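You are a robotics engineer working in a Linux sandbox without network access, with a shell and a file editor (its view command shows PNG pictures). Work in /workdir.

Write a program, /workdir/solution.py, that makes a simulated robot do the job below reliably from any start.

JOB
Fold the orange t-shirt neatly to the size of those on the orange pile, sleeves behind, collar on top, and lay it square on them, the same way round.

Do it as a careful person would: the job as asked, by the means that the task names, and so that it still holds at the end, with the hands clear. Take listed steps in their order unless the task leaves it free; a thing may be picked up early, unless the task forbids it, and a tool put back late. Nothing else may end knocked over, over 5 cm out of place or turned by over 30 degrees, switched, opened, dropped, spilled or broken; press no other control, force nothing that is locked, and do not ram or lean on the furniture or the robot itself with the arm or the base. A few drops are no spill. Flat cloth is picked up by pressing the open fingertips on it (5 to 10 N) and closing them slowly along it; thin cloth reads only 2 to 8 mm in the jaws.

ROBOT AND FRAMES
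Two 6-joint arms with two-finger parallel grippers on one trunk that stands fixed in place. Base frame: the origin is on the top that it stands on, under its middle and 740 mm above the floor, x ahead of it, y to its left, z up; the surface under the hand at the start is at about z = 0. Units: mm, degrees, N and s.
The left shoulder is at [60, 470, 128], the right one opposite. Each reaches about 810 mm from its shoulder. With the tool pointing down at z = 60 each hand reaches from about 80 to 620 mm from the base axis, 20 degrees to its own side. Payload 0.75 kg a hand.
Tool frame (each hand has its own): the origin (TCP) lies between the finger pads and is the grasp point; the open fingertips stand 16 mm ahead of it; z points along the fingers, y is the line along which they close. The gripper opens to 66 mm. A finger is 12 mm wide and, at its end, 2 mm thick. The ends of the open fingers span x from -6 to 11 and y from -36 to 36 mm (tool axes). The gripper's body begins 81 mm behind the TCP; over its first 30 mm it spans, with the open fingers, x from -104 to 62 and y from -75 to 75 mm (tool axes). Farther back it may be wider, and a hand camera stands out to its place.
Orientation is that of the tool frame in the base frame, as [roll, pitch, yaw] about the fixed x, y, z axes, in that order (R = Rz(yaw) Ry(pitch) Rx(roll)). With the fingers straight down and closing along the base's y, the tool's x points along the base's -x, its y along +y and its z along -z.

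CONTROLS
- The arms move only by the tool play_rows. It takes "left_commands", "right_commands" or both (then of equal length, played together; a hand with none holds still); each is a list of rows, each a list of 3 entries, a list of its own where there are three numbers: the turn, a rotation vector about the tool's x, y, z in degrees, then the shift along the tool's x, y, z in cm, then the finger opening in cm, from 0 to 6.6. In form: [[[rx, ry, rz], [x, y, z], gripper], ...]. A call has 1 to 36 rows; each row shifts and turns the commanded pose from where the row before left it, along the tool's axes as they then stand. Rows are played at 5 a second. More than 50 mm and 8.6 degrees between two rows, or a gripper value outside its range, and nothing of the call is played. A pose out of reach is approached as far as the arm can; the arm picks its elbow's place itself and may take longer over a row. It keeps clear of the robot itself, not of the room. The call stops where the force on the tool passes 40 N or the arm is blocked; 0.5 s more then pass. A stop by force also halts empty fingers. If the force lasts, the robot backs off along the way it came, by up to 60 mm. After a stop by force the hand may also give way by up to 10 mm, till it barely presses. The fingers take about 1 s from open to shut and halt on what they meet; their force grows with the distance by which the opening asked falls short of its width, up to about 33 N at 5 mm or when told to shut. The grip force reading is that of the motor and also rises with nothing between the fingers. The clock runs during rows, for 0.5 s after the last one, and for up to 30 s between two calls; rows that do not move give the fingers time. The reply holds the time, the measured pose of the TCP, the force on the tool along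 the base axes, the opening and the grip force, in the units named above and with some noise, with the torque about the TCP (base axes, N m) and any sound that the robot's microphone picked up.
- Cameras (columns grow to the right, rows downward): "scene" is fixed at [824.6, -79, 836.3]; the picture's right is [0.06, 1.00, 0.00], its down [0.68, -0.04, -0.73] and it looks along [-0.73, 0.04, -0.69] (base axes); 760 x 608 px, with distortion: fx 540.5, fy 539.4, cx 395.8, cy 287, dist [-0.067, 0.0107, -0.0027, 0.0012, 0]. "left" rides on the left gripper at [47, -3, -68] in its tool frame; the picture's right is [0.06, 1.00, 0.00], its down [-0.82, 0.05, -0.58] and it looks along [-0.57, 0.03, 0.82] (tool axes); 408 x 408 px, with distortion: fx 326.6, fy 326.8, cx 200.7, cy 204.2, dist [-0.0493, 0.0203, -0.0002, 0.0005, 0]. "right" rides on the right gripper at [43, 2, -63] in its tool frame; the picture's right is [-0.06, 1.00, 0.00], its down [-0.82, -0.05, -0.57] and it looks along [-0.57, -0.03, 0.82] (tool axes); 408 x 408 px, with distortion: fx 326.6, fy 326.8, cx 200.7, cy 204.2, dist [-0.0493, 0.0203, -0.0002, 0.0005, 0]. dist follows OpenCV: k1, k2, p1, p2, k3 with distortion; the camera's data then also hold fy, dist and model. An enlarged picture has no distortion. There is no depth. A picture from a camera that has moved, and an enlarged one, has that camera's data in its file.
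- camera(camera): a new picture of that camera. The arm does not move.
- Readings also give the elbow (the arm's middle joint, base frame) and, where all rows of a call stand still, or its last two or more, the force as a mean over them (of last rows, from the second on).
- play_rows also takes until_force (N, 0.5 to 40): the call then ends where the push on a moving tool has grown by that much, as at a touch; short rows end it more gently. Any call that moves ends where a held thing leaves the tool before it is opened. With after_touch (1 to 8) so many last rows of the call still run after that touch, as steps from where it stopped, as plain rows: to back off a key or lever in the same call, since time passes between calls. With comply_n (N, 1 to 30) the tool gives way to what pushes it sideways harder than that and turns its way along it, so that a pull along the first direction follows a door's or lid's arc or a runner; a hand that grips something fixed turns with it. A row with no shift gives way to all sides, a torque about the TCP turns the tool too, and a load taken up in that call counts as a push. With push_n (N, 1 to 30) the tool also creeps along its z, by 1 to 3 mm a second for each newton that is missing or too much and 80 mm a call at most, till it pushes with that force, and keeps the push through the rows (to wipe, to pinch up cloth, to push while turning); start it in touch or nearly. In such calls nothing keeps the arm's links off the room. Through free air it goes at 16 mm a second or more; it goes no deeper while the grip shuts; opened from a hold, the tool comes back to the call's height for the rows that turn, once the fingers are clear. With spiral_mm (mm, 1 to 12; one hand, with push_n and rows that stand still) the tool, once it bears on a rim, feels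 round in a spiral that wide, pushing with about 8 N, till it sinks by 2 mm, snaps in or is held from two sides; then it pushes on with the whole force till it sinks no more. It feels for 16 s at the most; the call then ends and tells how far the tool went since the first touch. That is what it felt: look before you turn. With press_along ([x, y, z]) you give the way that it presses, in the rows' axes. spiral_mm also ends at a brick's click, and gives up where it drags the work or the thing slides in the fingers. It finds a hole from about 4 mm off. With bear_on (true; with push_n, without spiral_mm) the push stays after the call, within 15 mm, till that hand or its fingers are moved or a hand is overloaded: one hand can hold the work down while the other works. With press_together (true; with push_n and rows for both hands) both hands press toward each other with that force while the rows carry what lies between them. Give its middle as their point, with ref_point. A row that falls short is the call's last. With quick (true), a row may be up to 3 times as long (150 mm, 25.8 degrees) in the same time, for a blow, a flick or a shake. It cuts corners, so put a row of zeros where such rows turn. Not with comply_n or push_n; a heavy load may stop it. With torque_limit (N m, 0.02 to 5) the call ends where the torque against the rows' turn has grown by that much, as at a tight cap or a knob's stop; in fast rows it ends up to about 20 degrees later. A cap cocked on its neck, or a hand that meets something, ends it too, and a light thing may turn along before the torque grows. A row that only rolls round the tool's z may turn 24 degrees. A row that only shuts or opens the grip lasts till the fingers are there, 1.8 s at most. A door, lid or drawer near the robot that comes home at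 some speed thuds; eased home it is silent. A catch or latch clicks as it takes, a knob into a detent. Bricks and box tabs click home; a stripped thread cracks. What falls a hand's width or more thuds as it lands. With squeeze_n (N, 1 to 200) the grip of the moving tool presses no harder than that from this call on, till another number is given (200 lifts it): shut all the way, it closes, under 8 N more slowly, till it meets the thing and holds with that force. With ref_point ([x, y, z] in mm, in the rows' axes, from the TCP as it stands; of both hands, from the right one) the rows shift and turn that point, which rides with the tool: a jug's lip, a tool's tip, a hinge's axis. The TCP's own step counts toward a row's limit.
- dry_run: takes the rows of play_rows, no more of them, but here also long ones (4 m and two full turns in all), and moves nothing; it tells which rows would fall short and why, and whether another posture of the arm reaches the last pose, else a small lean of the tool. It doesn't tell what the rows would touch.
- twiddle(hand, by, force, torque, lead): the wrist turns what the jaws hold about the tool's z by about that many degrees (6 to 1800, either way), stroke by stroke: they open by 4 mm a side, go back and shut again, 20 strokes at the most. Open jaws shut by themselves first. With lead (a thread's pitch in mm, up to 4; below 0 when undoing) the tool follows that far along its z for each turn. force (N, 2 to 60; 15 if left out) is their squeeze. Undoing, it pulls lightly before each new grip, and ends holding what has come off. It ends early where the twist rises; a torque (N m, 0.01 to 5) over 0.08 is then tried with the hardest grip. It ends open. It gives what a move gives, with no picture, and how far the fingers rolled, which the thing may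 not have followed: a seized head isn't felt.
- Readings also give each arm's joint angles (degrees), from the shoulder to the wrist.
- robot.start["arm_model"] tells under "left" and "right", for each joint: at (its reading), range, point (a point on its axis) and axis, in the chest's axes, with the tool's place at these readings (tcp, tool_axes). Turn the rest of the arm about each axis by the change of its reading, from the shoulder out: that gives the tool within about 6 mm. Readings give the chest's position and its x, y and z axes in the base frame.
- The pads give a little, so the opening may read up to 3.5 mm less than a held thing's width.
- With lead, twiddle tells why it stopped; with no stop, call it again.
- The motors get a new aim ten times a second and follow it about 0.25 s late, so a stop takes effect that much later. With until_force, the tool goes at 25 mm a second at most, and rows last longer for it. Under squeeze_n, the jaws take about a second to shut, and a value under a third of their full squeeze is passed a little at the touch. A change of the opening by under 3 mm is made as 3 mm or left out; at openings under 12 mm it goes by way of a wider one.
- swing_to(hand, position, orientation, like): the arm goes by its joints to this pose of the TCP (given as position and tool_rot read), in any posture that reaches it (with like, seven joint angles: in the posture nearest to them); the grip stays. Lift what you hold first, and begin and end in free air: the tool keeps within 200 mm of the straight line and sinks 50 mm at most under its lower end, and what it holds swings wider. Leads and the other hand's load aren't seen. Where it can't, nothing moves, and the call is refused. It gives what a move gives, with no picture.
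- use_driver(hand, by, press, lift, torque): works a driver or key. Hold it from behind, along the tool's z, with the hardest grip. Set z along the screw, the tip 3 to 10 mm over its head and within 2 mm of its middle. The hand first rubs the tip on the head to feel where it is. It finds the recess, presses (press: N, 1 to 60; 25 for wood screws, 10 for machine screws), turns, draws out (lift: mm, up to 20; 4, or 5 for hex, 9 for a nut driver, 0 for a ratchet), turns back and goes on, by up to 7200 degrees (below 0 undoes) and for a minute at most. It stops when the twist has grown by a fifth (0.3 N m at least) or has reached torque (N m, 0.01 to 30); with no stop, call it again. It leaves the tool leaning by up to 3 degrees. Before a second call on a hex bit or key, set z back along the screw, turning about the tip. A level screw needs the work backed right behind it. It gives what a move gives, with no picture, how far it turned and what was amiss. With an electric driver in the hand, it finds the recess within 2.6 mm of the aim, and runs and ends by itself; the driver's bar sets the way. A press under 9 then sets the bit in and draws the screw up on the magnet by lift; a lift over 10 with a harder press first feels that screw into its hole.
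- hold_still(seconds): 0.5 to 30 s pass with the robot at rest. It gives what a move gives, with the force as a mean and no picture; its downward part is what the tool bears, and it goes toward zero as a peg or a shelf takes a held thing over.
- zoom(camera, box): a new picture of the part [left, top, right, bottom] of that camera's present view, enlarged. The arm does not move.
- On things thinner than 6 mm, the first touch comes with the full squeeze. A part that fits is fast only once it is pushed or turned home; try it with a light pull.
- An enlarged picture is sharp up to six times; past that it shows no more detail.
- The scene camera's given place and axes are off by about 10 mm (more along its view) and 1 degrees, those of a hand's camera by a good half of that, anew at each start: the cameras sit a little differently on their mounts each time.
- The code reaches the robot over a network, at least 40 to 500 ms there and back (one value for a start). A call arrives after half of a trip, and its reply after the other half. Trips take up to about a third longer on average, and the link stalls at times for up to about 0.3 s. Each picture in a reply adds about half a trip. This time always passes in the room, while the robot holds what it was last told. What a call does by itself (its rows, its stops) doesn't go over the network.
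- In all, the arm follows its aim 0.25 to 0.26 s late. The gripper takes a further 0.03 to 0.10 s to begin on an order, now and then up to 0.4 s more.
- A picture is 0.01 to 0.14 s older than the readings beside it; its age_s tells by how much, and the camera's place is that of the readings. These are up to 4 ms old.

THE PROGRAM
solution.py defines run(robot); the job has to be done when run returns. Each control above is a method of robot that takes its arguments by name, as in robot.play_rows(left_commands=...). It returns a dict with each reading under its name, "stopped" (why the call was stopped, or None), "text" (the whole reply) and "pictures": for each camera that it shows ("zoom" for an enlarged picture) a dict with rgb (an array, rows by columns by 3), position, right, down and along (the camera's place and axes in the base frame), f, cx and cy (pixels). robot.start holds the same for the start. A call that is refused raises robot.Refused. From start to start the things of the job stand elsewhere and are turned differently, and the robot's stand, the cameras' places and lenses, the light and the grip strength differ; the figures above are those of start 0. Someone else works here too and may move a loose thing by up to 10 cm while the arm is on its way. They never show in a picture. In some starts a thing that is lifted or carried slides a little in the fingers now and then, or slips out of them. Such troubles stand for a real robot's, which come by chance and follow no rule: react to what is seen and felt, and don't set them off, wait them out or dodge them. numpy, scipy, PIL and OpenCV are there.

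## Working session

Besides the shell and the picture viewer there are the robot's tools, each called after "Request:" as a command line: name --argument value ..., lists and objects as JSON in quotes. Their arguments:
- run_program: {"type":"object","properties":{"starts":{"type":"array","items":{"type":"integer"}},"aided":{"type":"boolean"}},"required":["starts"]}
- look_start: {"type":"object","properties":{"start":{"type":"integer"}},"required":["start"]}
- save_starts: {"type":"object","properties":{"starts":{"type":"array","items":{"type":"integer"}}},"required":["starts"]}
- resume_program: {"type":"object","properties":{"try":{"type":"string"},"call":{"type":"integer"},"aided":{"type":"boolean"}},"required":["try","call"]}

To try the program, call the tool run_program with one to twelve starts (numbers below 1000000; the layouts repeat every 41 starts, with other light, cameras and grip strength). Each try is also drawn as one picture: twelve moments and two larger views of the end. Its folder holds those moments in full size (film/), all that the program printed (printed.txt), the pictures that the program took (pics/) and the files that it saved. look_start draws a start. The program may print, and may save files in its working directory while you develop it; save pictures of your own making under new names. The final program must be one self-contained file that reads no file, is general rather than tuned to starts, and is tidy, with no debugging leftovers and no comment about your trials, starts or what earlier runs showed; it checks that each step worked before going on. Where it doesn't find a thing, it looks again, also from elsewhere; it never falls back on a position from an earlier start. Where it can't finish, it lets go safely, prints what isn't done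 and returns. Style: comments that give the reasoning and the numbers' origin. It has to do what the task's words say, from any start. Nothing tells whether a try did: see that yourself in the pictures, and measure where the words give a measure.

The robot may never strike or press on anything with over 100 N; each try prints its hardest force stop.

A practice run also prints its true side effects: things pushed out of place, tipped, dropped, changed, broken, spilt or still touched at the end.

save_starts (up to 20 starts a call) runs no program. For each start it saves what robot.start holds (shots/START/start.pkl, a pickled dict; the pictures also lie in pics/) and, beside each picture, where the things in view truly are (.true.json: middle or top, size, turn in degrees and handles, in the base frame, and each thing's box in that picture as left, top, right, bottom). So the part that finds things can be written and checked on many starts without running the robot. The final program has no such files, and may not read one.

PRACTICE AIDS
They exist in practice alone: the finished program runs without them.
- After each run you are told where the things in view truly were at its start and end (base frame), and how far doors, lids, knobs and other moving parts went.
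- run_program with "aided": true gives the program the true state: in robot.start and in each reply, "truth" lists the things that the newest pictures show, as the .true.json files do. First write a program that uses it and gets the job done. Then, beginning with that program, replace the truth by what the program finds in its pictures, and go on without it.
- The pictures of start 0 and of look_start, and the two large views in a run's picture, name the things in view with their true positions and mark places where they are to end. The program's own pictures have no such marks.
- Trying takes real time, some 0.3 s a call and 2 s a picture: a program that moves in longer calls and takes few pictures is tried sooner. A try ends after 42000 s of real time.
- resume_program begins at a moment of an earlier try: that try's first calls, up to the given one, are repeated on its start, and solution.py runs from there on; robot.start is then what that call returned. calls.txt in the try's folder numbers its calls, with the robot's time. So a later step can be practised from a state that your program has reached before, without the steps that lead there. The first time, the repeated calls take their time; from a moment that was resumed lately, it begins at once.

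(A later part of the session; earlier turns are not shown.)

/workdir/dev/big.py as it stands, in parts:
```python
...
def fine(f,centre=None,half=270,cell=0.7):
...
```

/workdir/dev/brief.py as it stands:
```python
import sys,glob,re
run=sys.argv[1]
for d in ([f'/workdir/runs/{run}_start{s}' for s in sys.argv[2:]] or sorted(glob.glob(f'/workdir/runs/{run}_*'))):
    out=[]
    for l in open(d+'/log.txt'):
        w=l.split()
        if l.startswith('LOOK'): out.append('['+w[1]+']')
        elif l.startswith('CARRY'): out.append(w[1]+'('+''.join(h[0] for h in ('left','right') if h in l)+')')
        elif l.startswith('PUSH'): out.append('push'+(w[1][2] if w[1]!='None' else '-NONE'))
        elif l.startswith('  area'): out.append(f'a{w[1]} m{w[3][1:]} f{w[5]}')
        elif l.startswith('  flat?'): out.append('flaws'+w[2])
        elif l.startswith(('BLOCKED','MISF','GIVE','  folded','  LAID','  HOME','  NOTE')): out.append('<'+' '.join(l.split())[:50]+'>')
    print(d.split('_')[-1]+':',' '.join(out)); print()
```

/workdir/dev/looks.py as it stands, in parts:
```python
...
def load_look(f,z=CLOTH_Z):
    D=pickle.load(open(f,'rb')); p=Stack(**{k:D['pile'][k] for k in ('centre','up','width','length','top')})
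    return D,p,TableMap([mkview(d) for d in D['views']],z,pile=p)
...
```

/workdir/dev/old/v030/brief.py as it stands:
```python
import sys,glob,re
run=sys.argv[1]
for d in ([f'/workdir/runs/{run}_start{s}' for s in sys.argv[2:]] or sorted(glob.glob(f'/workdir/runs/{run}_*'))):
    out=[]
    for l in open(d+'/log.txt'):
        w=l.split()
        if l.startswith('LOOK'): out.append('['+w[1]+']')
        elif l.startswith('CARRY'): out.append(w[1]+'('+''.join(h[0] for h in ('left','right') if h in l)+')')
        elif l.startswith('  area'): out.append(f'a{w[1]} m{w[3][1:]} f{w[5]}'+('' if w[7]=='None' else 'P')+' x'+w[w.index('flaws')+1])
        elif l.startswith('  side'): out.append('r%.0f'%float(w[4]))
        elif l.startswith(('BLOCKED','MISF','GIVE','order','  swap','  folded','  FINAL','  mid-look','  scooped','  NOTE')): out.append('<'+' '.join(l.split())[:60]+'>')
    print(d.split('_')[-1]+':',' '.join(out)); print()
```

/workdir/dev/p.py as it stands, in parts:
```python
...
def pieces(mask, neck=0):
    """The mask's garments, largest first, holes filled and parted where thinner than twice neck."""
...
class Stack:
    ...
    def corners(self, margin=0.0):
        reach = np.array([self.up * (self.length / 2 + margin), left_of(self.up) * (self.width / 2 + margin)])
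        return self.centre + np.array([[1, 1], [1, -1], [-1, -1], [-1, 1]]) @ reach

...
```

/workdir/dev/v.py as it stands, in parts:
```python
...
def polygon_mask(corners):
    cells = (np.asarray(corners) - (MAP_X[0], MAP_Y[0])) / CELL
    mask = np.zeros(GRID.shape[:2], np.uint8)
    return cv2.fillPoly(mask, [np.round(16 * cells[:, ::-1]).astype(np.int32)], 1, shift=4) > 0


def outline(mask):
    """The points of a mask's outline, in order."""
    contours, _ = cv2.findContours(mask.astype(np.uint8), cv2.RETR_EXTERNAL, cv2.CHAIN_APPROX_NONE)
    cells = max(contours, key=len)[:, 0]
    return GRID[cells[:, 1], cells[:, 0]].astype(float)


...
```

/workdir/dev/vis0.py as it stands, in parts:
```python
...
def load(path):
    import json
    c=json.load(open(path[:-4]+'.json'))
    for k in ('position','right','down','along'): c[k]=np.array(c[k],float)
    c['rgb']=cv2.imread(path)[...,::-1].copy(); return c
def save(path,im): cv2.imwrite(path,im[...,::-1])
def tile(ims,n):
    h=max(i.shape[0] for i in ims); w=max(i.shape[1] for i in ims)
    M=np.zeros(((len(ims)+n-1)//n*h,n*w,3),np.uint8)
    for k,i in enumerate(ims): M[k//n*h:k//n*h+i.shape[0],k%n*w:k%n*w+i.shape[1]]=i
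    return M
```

View /tmp/a.png

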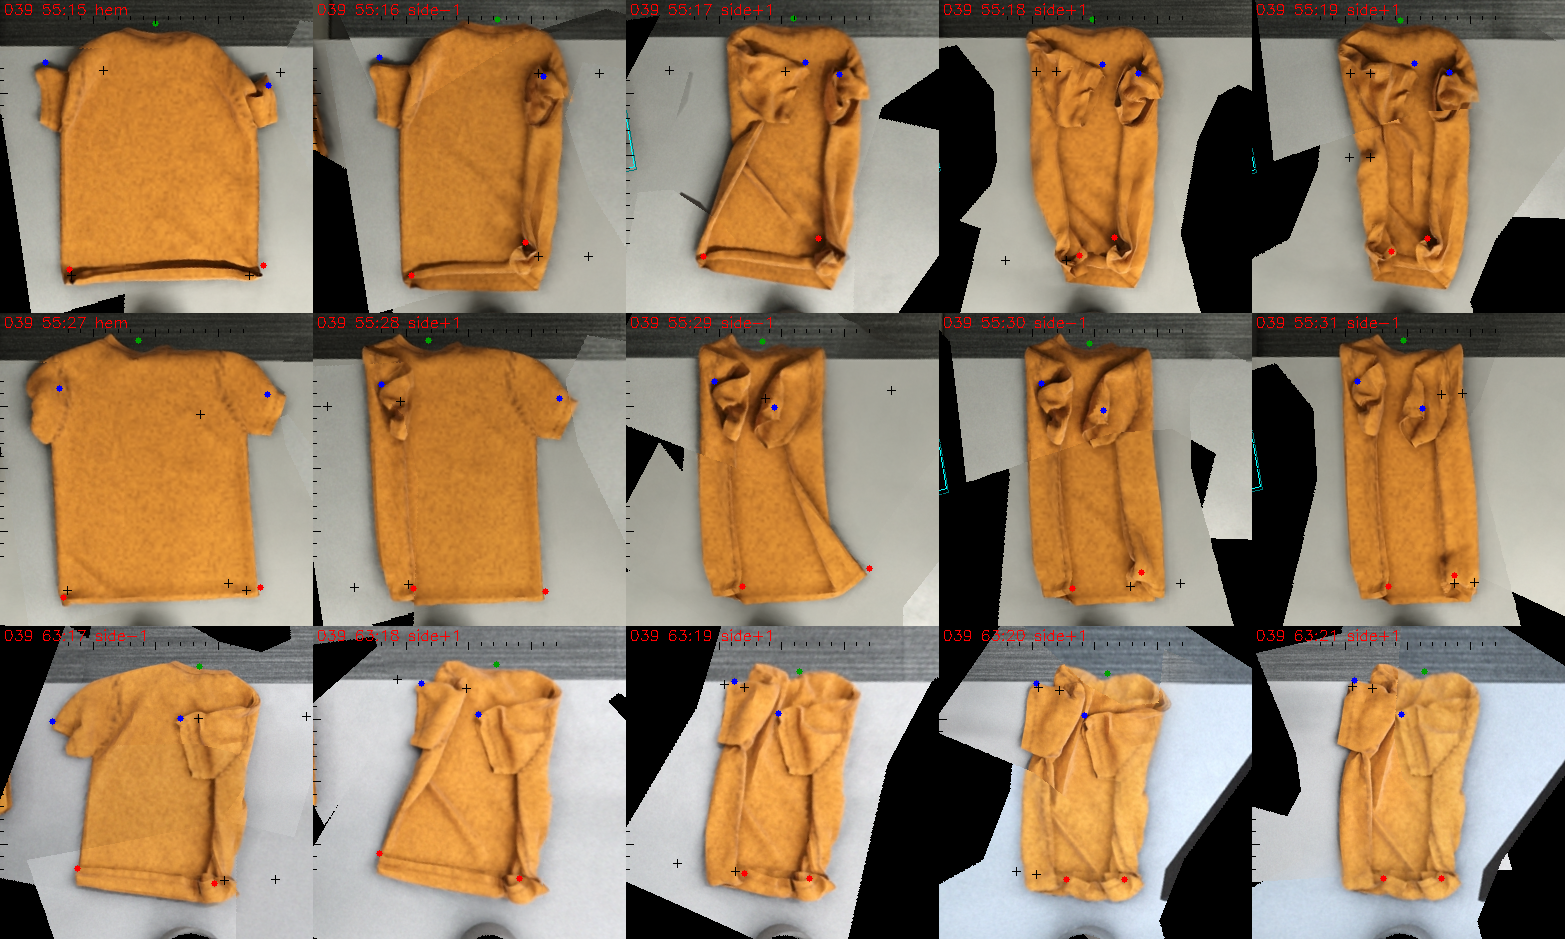

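```bash
cd /workdir/dev; cat looks.py t10.py; OMP_NUM_THREADS=1 python big.py 2.2 340 5 039_start55:9,10,11,12,14 039_start63:7,8,9,25,26 039_start71:21,22,23,38,39 039_start41:28,29,46,47,31
```

```text
exec(open('/workdir/dev/d.py').read())
import glob
def load_look(f,z=CLOTH_Z):
    D=pickle.load(open(f,'rb')); p=Stack(**{k:D['pile'][k] for k in ('centre','up','width','length','top')})
    return D,p,TableMap([mkview(d) for d in D['views']],z,pile=p)
def crop_look(f,half=150,scale=1.0):
    D,p,T=load_look(f); im=show(T.colour)
    m=pieces(T.orange&~polygon_mask(p.corners(14)))[0]
    for t in D['truth'] or []:
        if 'own_corners' in t:
            for k,c in enumerate(t['own_corners']): cv2.circle(im,ipx(c[:2]),3,(255,0,0) if k<2 else (0,0,255),-1)
            cv2.circle(im,ipx(t['neck'][:2]),3,(0,160,0),-1)
    for g in D.get('marks',[]): cv2.drawMarker(im,ipx(g),(0,0,0),cv2.MARKER_CROSS,8)
    o=outline(m); c=ipx((o.min(0)+o.max(0))/2)
    im=np.pad(im,((300,300),(300,300),(0,0)))[c[1]+300-half:c[1]+300+half,c[0]+300-half:c[0]+300+half].copy()
    im=cv2.resize(im,None,fx=scale,fy=scale,interpolation=cv2.INTER_AREA if scale<1 else cv2.INTER_CUBIC)
    cv2.putText(im,f.split('_start')[1].replace('/look',':')[:-4]+' %.0f'%(area(m)/1000),(3,14),0,.5,(255,0,0),1)
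    return im
if __name__=='__main__':
    run=sys.argv[1]; first=int(sys.argv[2]); n=int(sys.argv[3]); scale=float(sys.argv[4]); ims=[]
    ds=[f'/workdir/runs/{run}_start{s}' for s in sys.argv[5:]] or sorted(glob.glob(f'/workdir/runs/{run}_*'))
    for d in ds:
        fs=sorted(glob.glob(d+'/look*.pkl'))[first-1:first-1+n]
        ims+=[crop_look(f,160,scale) for f in fs]
        if n<8 and len(ds)>6: ims+=[np.zeros((10,10,3),np.uint8)]*(n-len(fs))
        else: ims+=[np.zeros((10,10,3),np.uint8)]*(-len(fs)%min(n,7))
    cols=n*max(1,int(1600/(320*scale*n))) if n<8 else 7
    save('/tmp/a.png',tile(ims,cols))
# offline spreading decisions: t10.py RUN_startS:n,n ...
exec(open('/workdir/dev/looks.py').read().split("if __name__")[0])
from multiprocessing import Pool
class Stop(Exception): pass
def one(a):
    d,ns=a.split(':'); s=int(d.split('start')[1])%41
    class F: start=pickle.load(open(f'/workdir/shots/{s}/start.pkl','rb'))
    job=Job(F); ims=[]
    for n in ns.split(','):
        f=f'/workdir/runs/{d}/look{int(n):02d}.pkl'
        if not os.path.exists(f): continue
        D,p,T=load_look(f); FREE_Y[:]=[-620,620]; job.far_edge=D['edge']; job.set_pile(p)
        job.table,job.mask=T,pieces(T.orange&~polygon_mask(p.corners(14)))[0]; job.tag=''
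        if os.environ.get('PARK'): job.set_pile(p.at(np.array([420.,400*np.sign(p.centre[1]),180])))
        job.make_room=lambda:0
        def co(c,z=0): raise Stop(c)
        job.carry_out=co; t=time.time()
        im=show(T.colour); lie=job.folds.lie(job.mask)
        try: job.spread(); txt='FLAT'
        except GiveUp as e: txt='GIVEUP'
        except Stop as e:
            c=e.args[0]; txt=f'{job.tag} {c.strain*30:.0f}'
            for h,w in c.ways.items():
                cv2.polylines(im,[px(w[:,:2]).astype(np.int32)],False,(255,0,0) if h=='left' else (0,0,255),1); cv2.circle(im,ipx(w[0,:2]),5,(0,0,0),2)
        txt=f'{s}:{n} m{lie.match:.2f} '+txt+' %.0fs'%(time.time()-t)
        im=cv2.resize(im[30:420,130:590],None,fx=.58,fy=.58,interpolation=cv2.INTER_AREA); cv2.putText(im,txt,(3,12),0,.45,(255,0,255),1); ims.append(im)
    return ims
save('/tmp/a.png',tile(sum(Pool(2).map(one,sys.argv[1:],1),[]),6))
```

View /tmp/a.png

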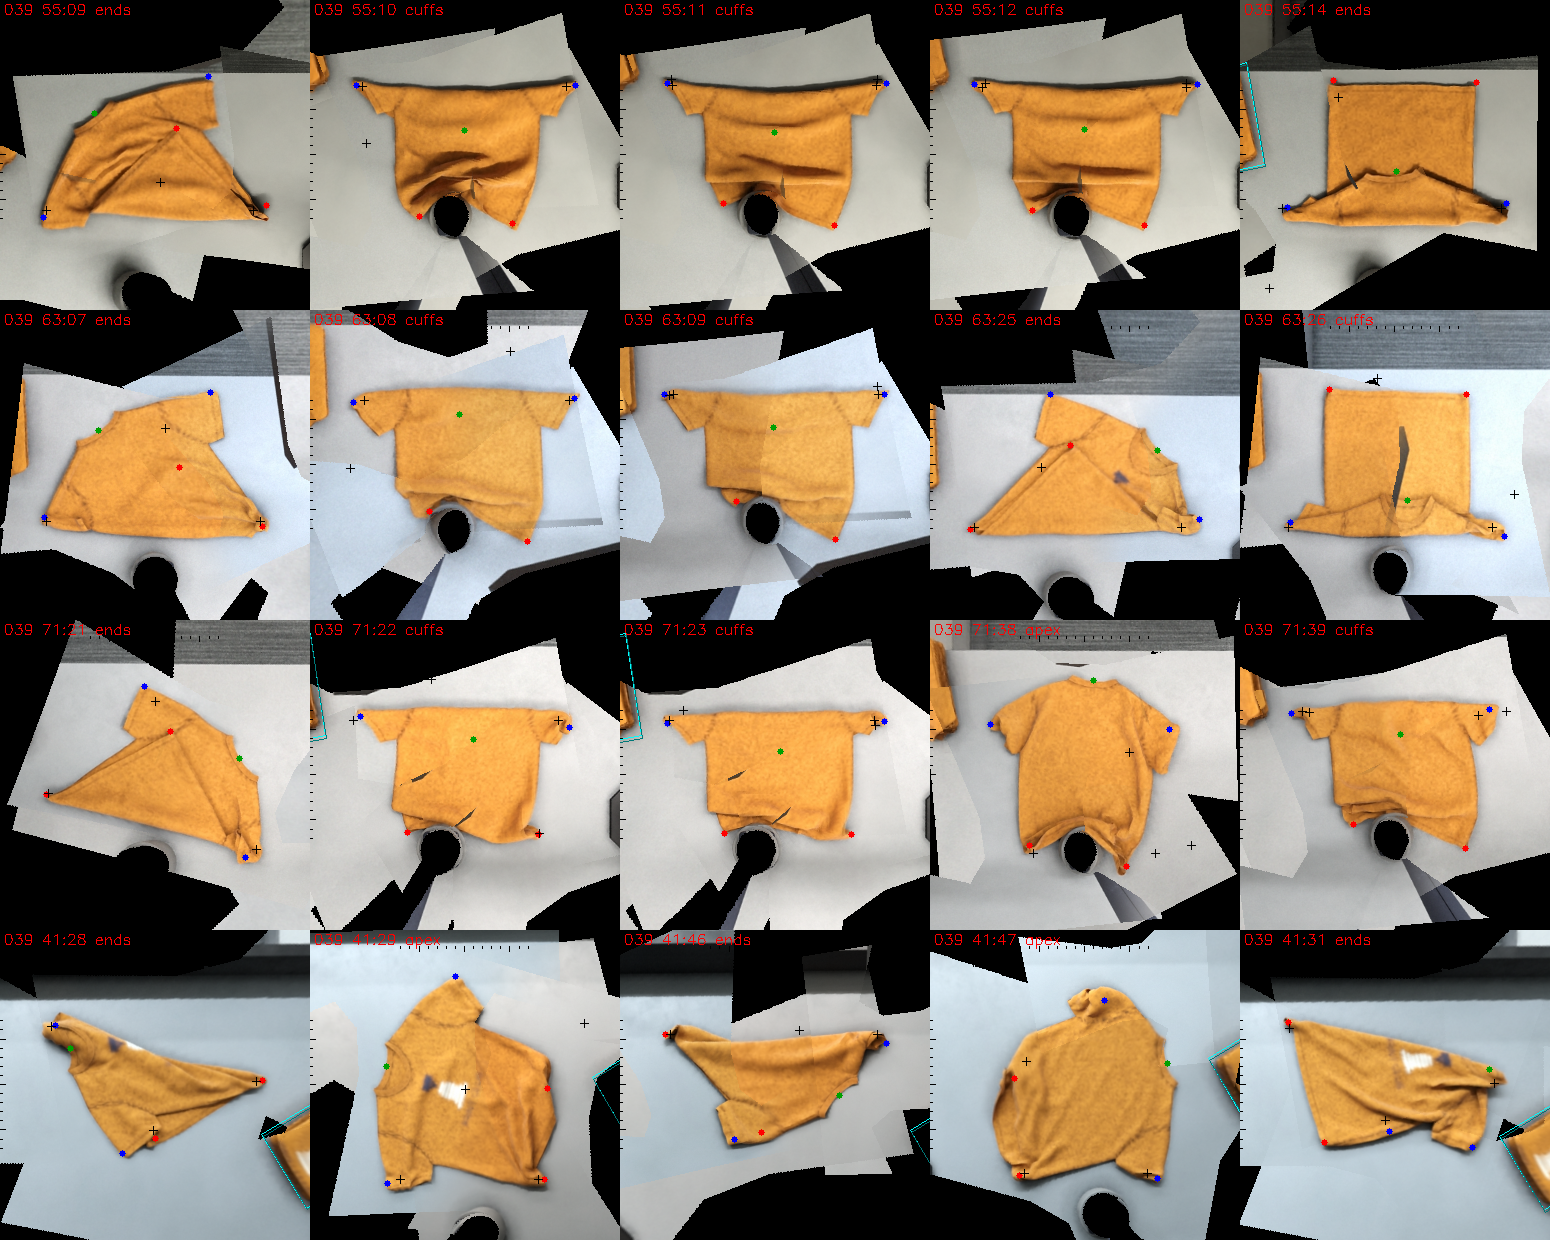

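```bash
cd /workdir/dev; for d in ../runs/03[89]_*; do awk -v d=$d '/^LOOK/{n=$2} /^CARRY/{k=$2} /^pinched/{p=$0} /held thing/&&/BLOCKED/{print d, n, k, substr($0,1,60); print "    " p}' $d/log.txt; done | cut -c1-220; python brief.py 039 43 48 42 45 2>&1 | fold -w 230
```

```text
../runs/038_start36 4 cuffs BLOCKED stopped in row 12 (left hand): the held thing left t
    pinched [('left', array([507.6, 194. ,   2.5]), array([508.8, 192.5,  -0. ]), 6.2), ('right', array([ 298.5, -109.4,    0.3]), array([ 297.9, -106.2,   -0. ]), 5.9)]
../runs/038_start38 6 cuffs BLOCKED stopped in row 10 (left hand): the held thing left t
    pinched [('left', array([312.7, 109.9,   1.7]), array([314.6, 110.7,  -0. ]), 5.8), ('right', array([ 461.2, -146.9,    5.8]), array([ 458.4, -145.2,   -0. ]), 4.6)]
../runs/039_start41 43 cuffs BLOCKED stopped in row 12 (left hand): the held thing left t
    pinched [('left', array([495.9, 258.1,   4.3]), array([494.4, 259.2,  -0. ]), 6.0), ('right', array([338.2,  27.2,   4.2]), array([338.9,  30.1,   0. ]), 4.1)]
../runs/039_start45 8 cuffs BLOCKED stopped in row 10 (left hand): the held thing left t
    pinched [('left', array([304.1,   0.7,   1. ]), array([298.7,  -5.2,   0. ]), 4.8), ('right', array([ 455.7, -246.3,    0.5]), array([ 455.6, -248.8,    0. ]), 4.8)]
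../runs/039_start49 6 cuffs BLOCKED stopped in row 12 (left hand): the held thing left t
    pinched [('left', array([426. ,  44.2,   3.9]), array([428.1,  42.2,  -0. ]), 4.5), ('right', array([ 266.8, -216.9,    2.6]), array([ 269.4, -218.4,    0. ]), 3.4)]
../runs/039_start63 40 cuffs BLOCKED stopped in row 12 (left hand): the held thing left t
    pinched [('left', array([406.4,  24.5,   1.7]), array([407.8,  21.1,  -0. ]), 4.2), ('right', array([ 217.4, -245.7,    1.4]), array([ 221.1, -246.5,    0. ]), 6.6)]
start43: [1] [2] pushl [3] a30 m.46 f1 hang(r) [4] a49 m.63 f1 hang(r) [5] a48 m.64 f1 ends(lr) [6] a58 m.72 f1 apex(lr) [7] a129 m.92 f-1 hem(lr) [8] flaws67 a113 m.92 f-1 hem(lr) [9] flaws64 a113 m.91 f-1 hem(lr) [10] flaws63 ha
ng(l) [11] a45 m.64 f1 hang(r) [12] a56 m.71 f1 ends(lr) [13] a99 m.95 f-1 cuffs(lr) [14] a110 m.93 f-1 across(lr) [15] a94 m.88 f-1 hem(lr) [16] flaws4 side+1(lr) [17] side-1(lr) [18] cross(lr) [19] <folded 189 x 218 sticks 3 squ
are 0.92 flaw 0.59 [ > [20] pushl [21] pushl [22] pushl [23] pushl [24] pushl [25] pushl [26] pushl [27] pushl [28] pushl [29] pushl [30] pushl [31] pushl [32] pushl [33] pushl [34] <GIVE UP the pile cannot be brought within reach
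 of> pushl [35] pushl [36] pushl [37] <HOME 0.88 [305.9 346.4 151.4] [308.8 329. 151.7]>

start48: [1] [2] pushr [3] pushr [4] pushr [5] pushr [6] a29 m.45 f1 hang(l) [7] a41 m.57 f-1 hang(l) [8] a53 m.71 f-1 hang(l) [9] a47 m.66 f-1 ends(lr) [10] a51 m.68 f1 apex(lr) [11] a140 m.96 f-1 hem(lr) [12] flaws31 a130 m.94 f
-1 hem(lr) [13] flaws41 a124 m.91 f-1 hem(lr) [14] flaws39 hang(l) [15] a73 m.83 f-1 ends(lr) [16] a103 m.96 f-1 cuffs(lr) [17] a109 m.95 f-1 hem(lr) [18] flaws3 side-1(lr) [19] side+1(lr) [20] cross(lr) [21] <folded 197 x 221 sti
cks 2 square 0.93 flaw 0.41 [ > [22] pushr [23] [24] transfer(lr) [25] <LAID flaw 0.33 186 x 219 sticks 5 [-0.6 -6.1] 0.7> pushr [26] pushr [27] pushl [28] pushl [29] <HOME 0.98 [ 182.4 -183.3 12. ] [ 200.8 -190.1 8.4]>

start42: [1] a31 m.56 f1 hang(r) [2] a49 m.67 f-1 hang(r) [3] a53 m.72 f1 hang(r) [4] a52 m.70 f-1 ends(lr) [5] a78 m.89 f-1 across(lr) [6] a58 m.70 f-1 hem(lr) <BLOCKED right hand out of reach, approached as far> [7] a60 m.73 f-1
 hang(l) [8] a46 m.65 f-1 hang(r) [9] a50 m.69 f-1 ends(lr) [10] a107 m.95 f-1 hem(lr) [11] flaws7 side+1(lr) [12] side-1(lr) [13] side-1(r) [14] side-1(r) [15] side-1(r) [16] side-1(r) [17] <MISFOLDED> a77 m.87 f-1 ends(lr) [18] 
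a75 m.81 f-1 apex(lr) [19] a129 m.93 f1 hang(r) [20] a41 m.57 f1 ends(lr) [21] a103 m.93 f1 cuffs(lr) [22] a111 m.95 f-1 hem(lr) [23] flaws7 side-1(lr) [24] side+1(lr) [25] cross(lr) [26] <folded 186 x 223 sticks 3 square 0.92 fla
w 0.21 [ > [27] [28] pushl [29] pushl [30] [31] transfer(lr) [32] <LAID flaw 0.19 182 x 214 sticks 4 [-2.4 -0.7] 0.4> pushl [33] pushl [34] pushl [35] <HOME 1.21 [307.8 394.5 176.3] [ 330.2 403.8 -178.1>

start45: [1] [2] pushl [3] pushl [4] a28 m.46 f1 hang(r) [5] a45 m.59 f-1 hang(r) [6] a48 m.65 f1 hang(r) [7] a48 m.68 f-1 ends(lr) [8] a87 m.93 f-1 cuffs(lr) <BLOCKED stopped in row 10 (left hand): the held th> [9] a36 m.61 f1 ha
ng(r) [10] a48 m.62 f1 ends(lr) [11] a94 m.91 f-1 cuffs(lr) [12] a106 m.95 f-1 hem(lr) [13] flaws8 side+1(lr) [14] side-1(lr) [15] cross(lr) [16] <folded 177 x 213 sticks 3 square 0.92 flaw 0.34 [ > [17] pushl [18] [19] transfer(l
r) [20] <LAID flaw 0.31 178 x 218 sticks 3 [3.2 3. ] 2.5> pushl [21] <HOME 0.95 [401. 336. 180.] [417.1 346.2 176.8]>
```

```bash
cd /workdir/dev; cat > sn2.py <<'E'
# big.py with the NEXT action's grips marked (green) : cell half cols RUN_startS:n,..
exec(open('/workdir/dev/big.py').read().split("if __name__=='__main__':\n    # big")[0])
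cell,half,cols=float(sys.argv[1]),float(sys.argv[2]),int(sys.argv[3]); ims=[]
for a in sys.argv[4:]:
    d,ns=a.split(':')
    for n in ns.split(','):
        f=f'/workdir/runs/{d}/look{int(n):02d}.pkl'; _,p,T=load_look(f); o=outline(pieces(T.orange&~polygon_mask(p.corners(14)))[0]); c=(o.min(0)+o.max(0))/2
        im=fine(f,c,half,cell); q=lambda p:tuple(int(a) for a in (im.shape[0]-1-(np.array(p[:2])-c+half)/cell)[::-1])
        for g in pickle.load(open(f'/workdir/runs/{d}/look{int(n)+1:02d}.pkl','rb'))['marks'][::2]: cv2.circle(im,q(g),7,(0,120,0),2)
        ims.append(im)
save('/tmp/a.png',tile(ims,cols))
E
OMP_NUM_THREADS=1 python sn2.py 2.0 310 5 038_start36:4 038_start38:6 039_start41:43 039_start45:8 039_start49:6 039_start43:7,8,9 039_start42:5,6 039_start48:11,12,13 039_start42:19 039_start63:40
```

```text
(no output)
```

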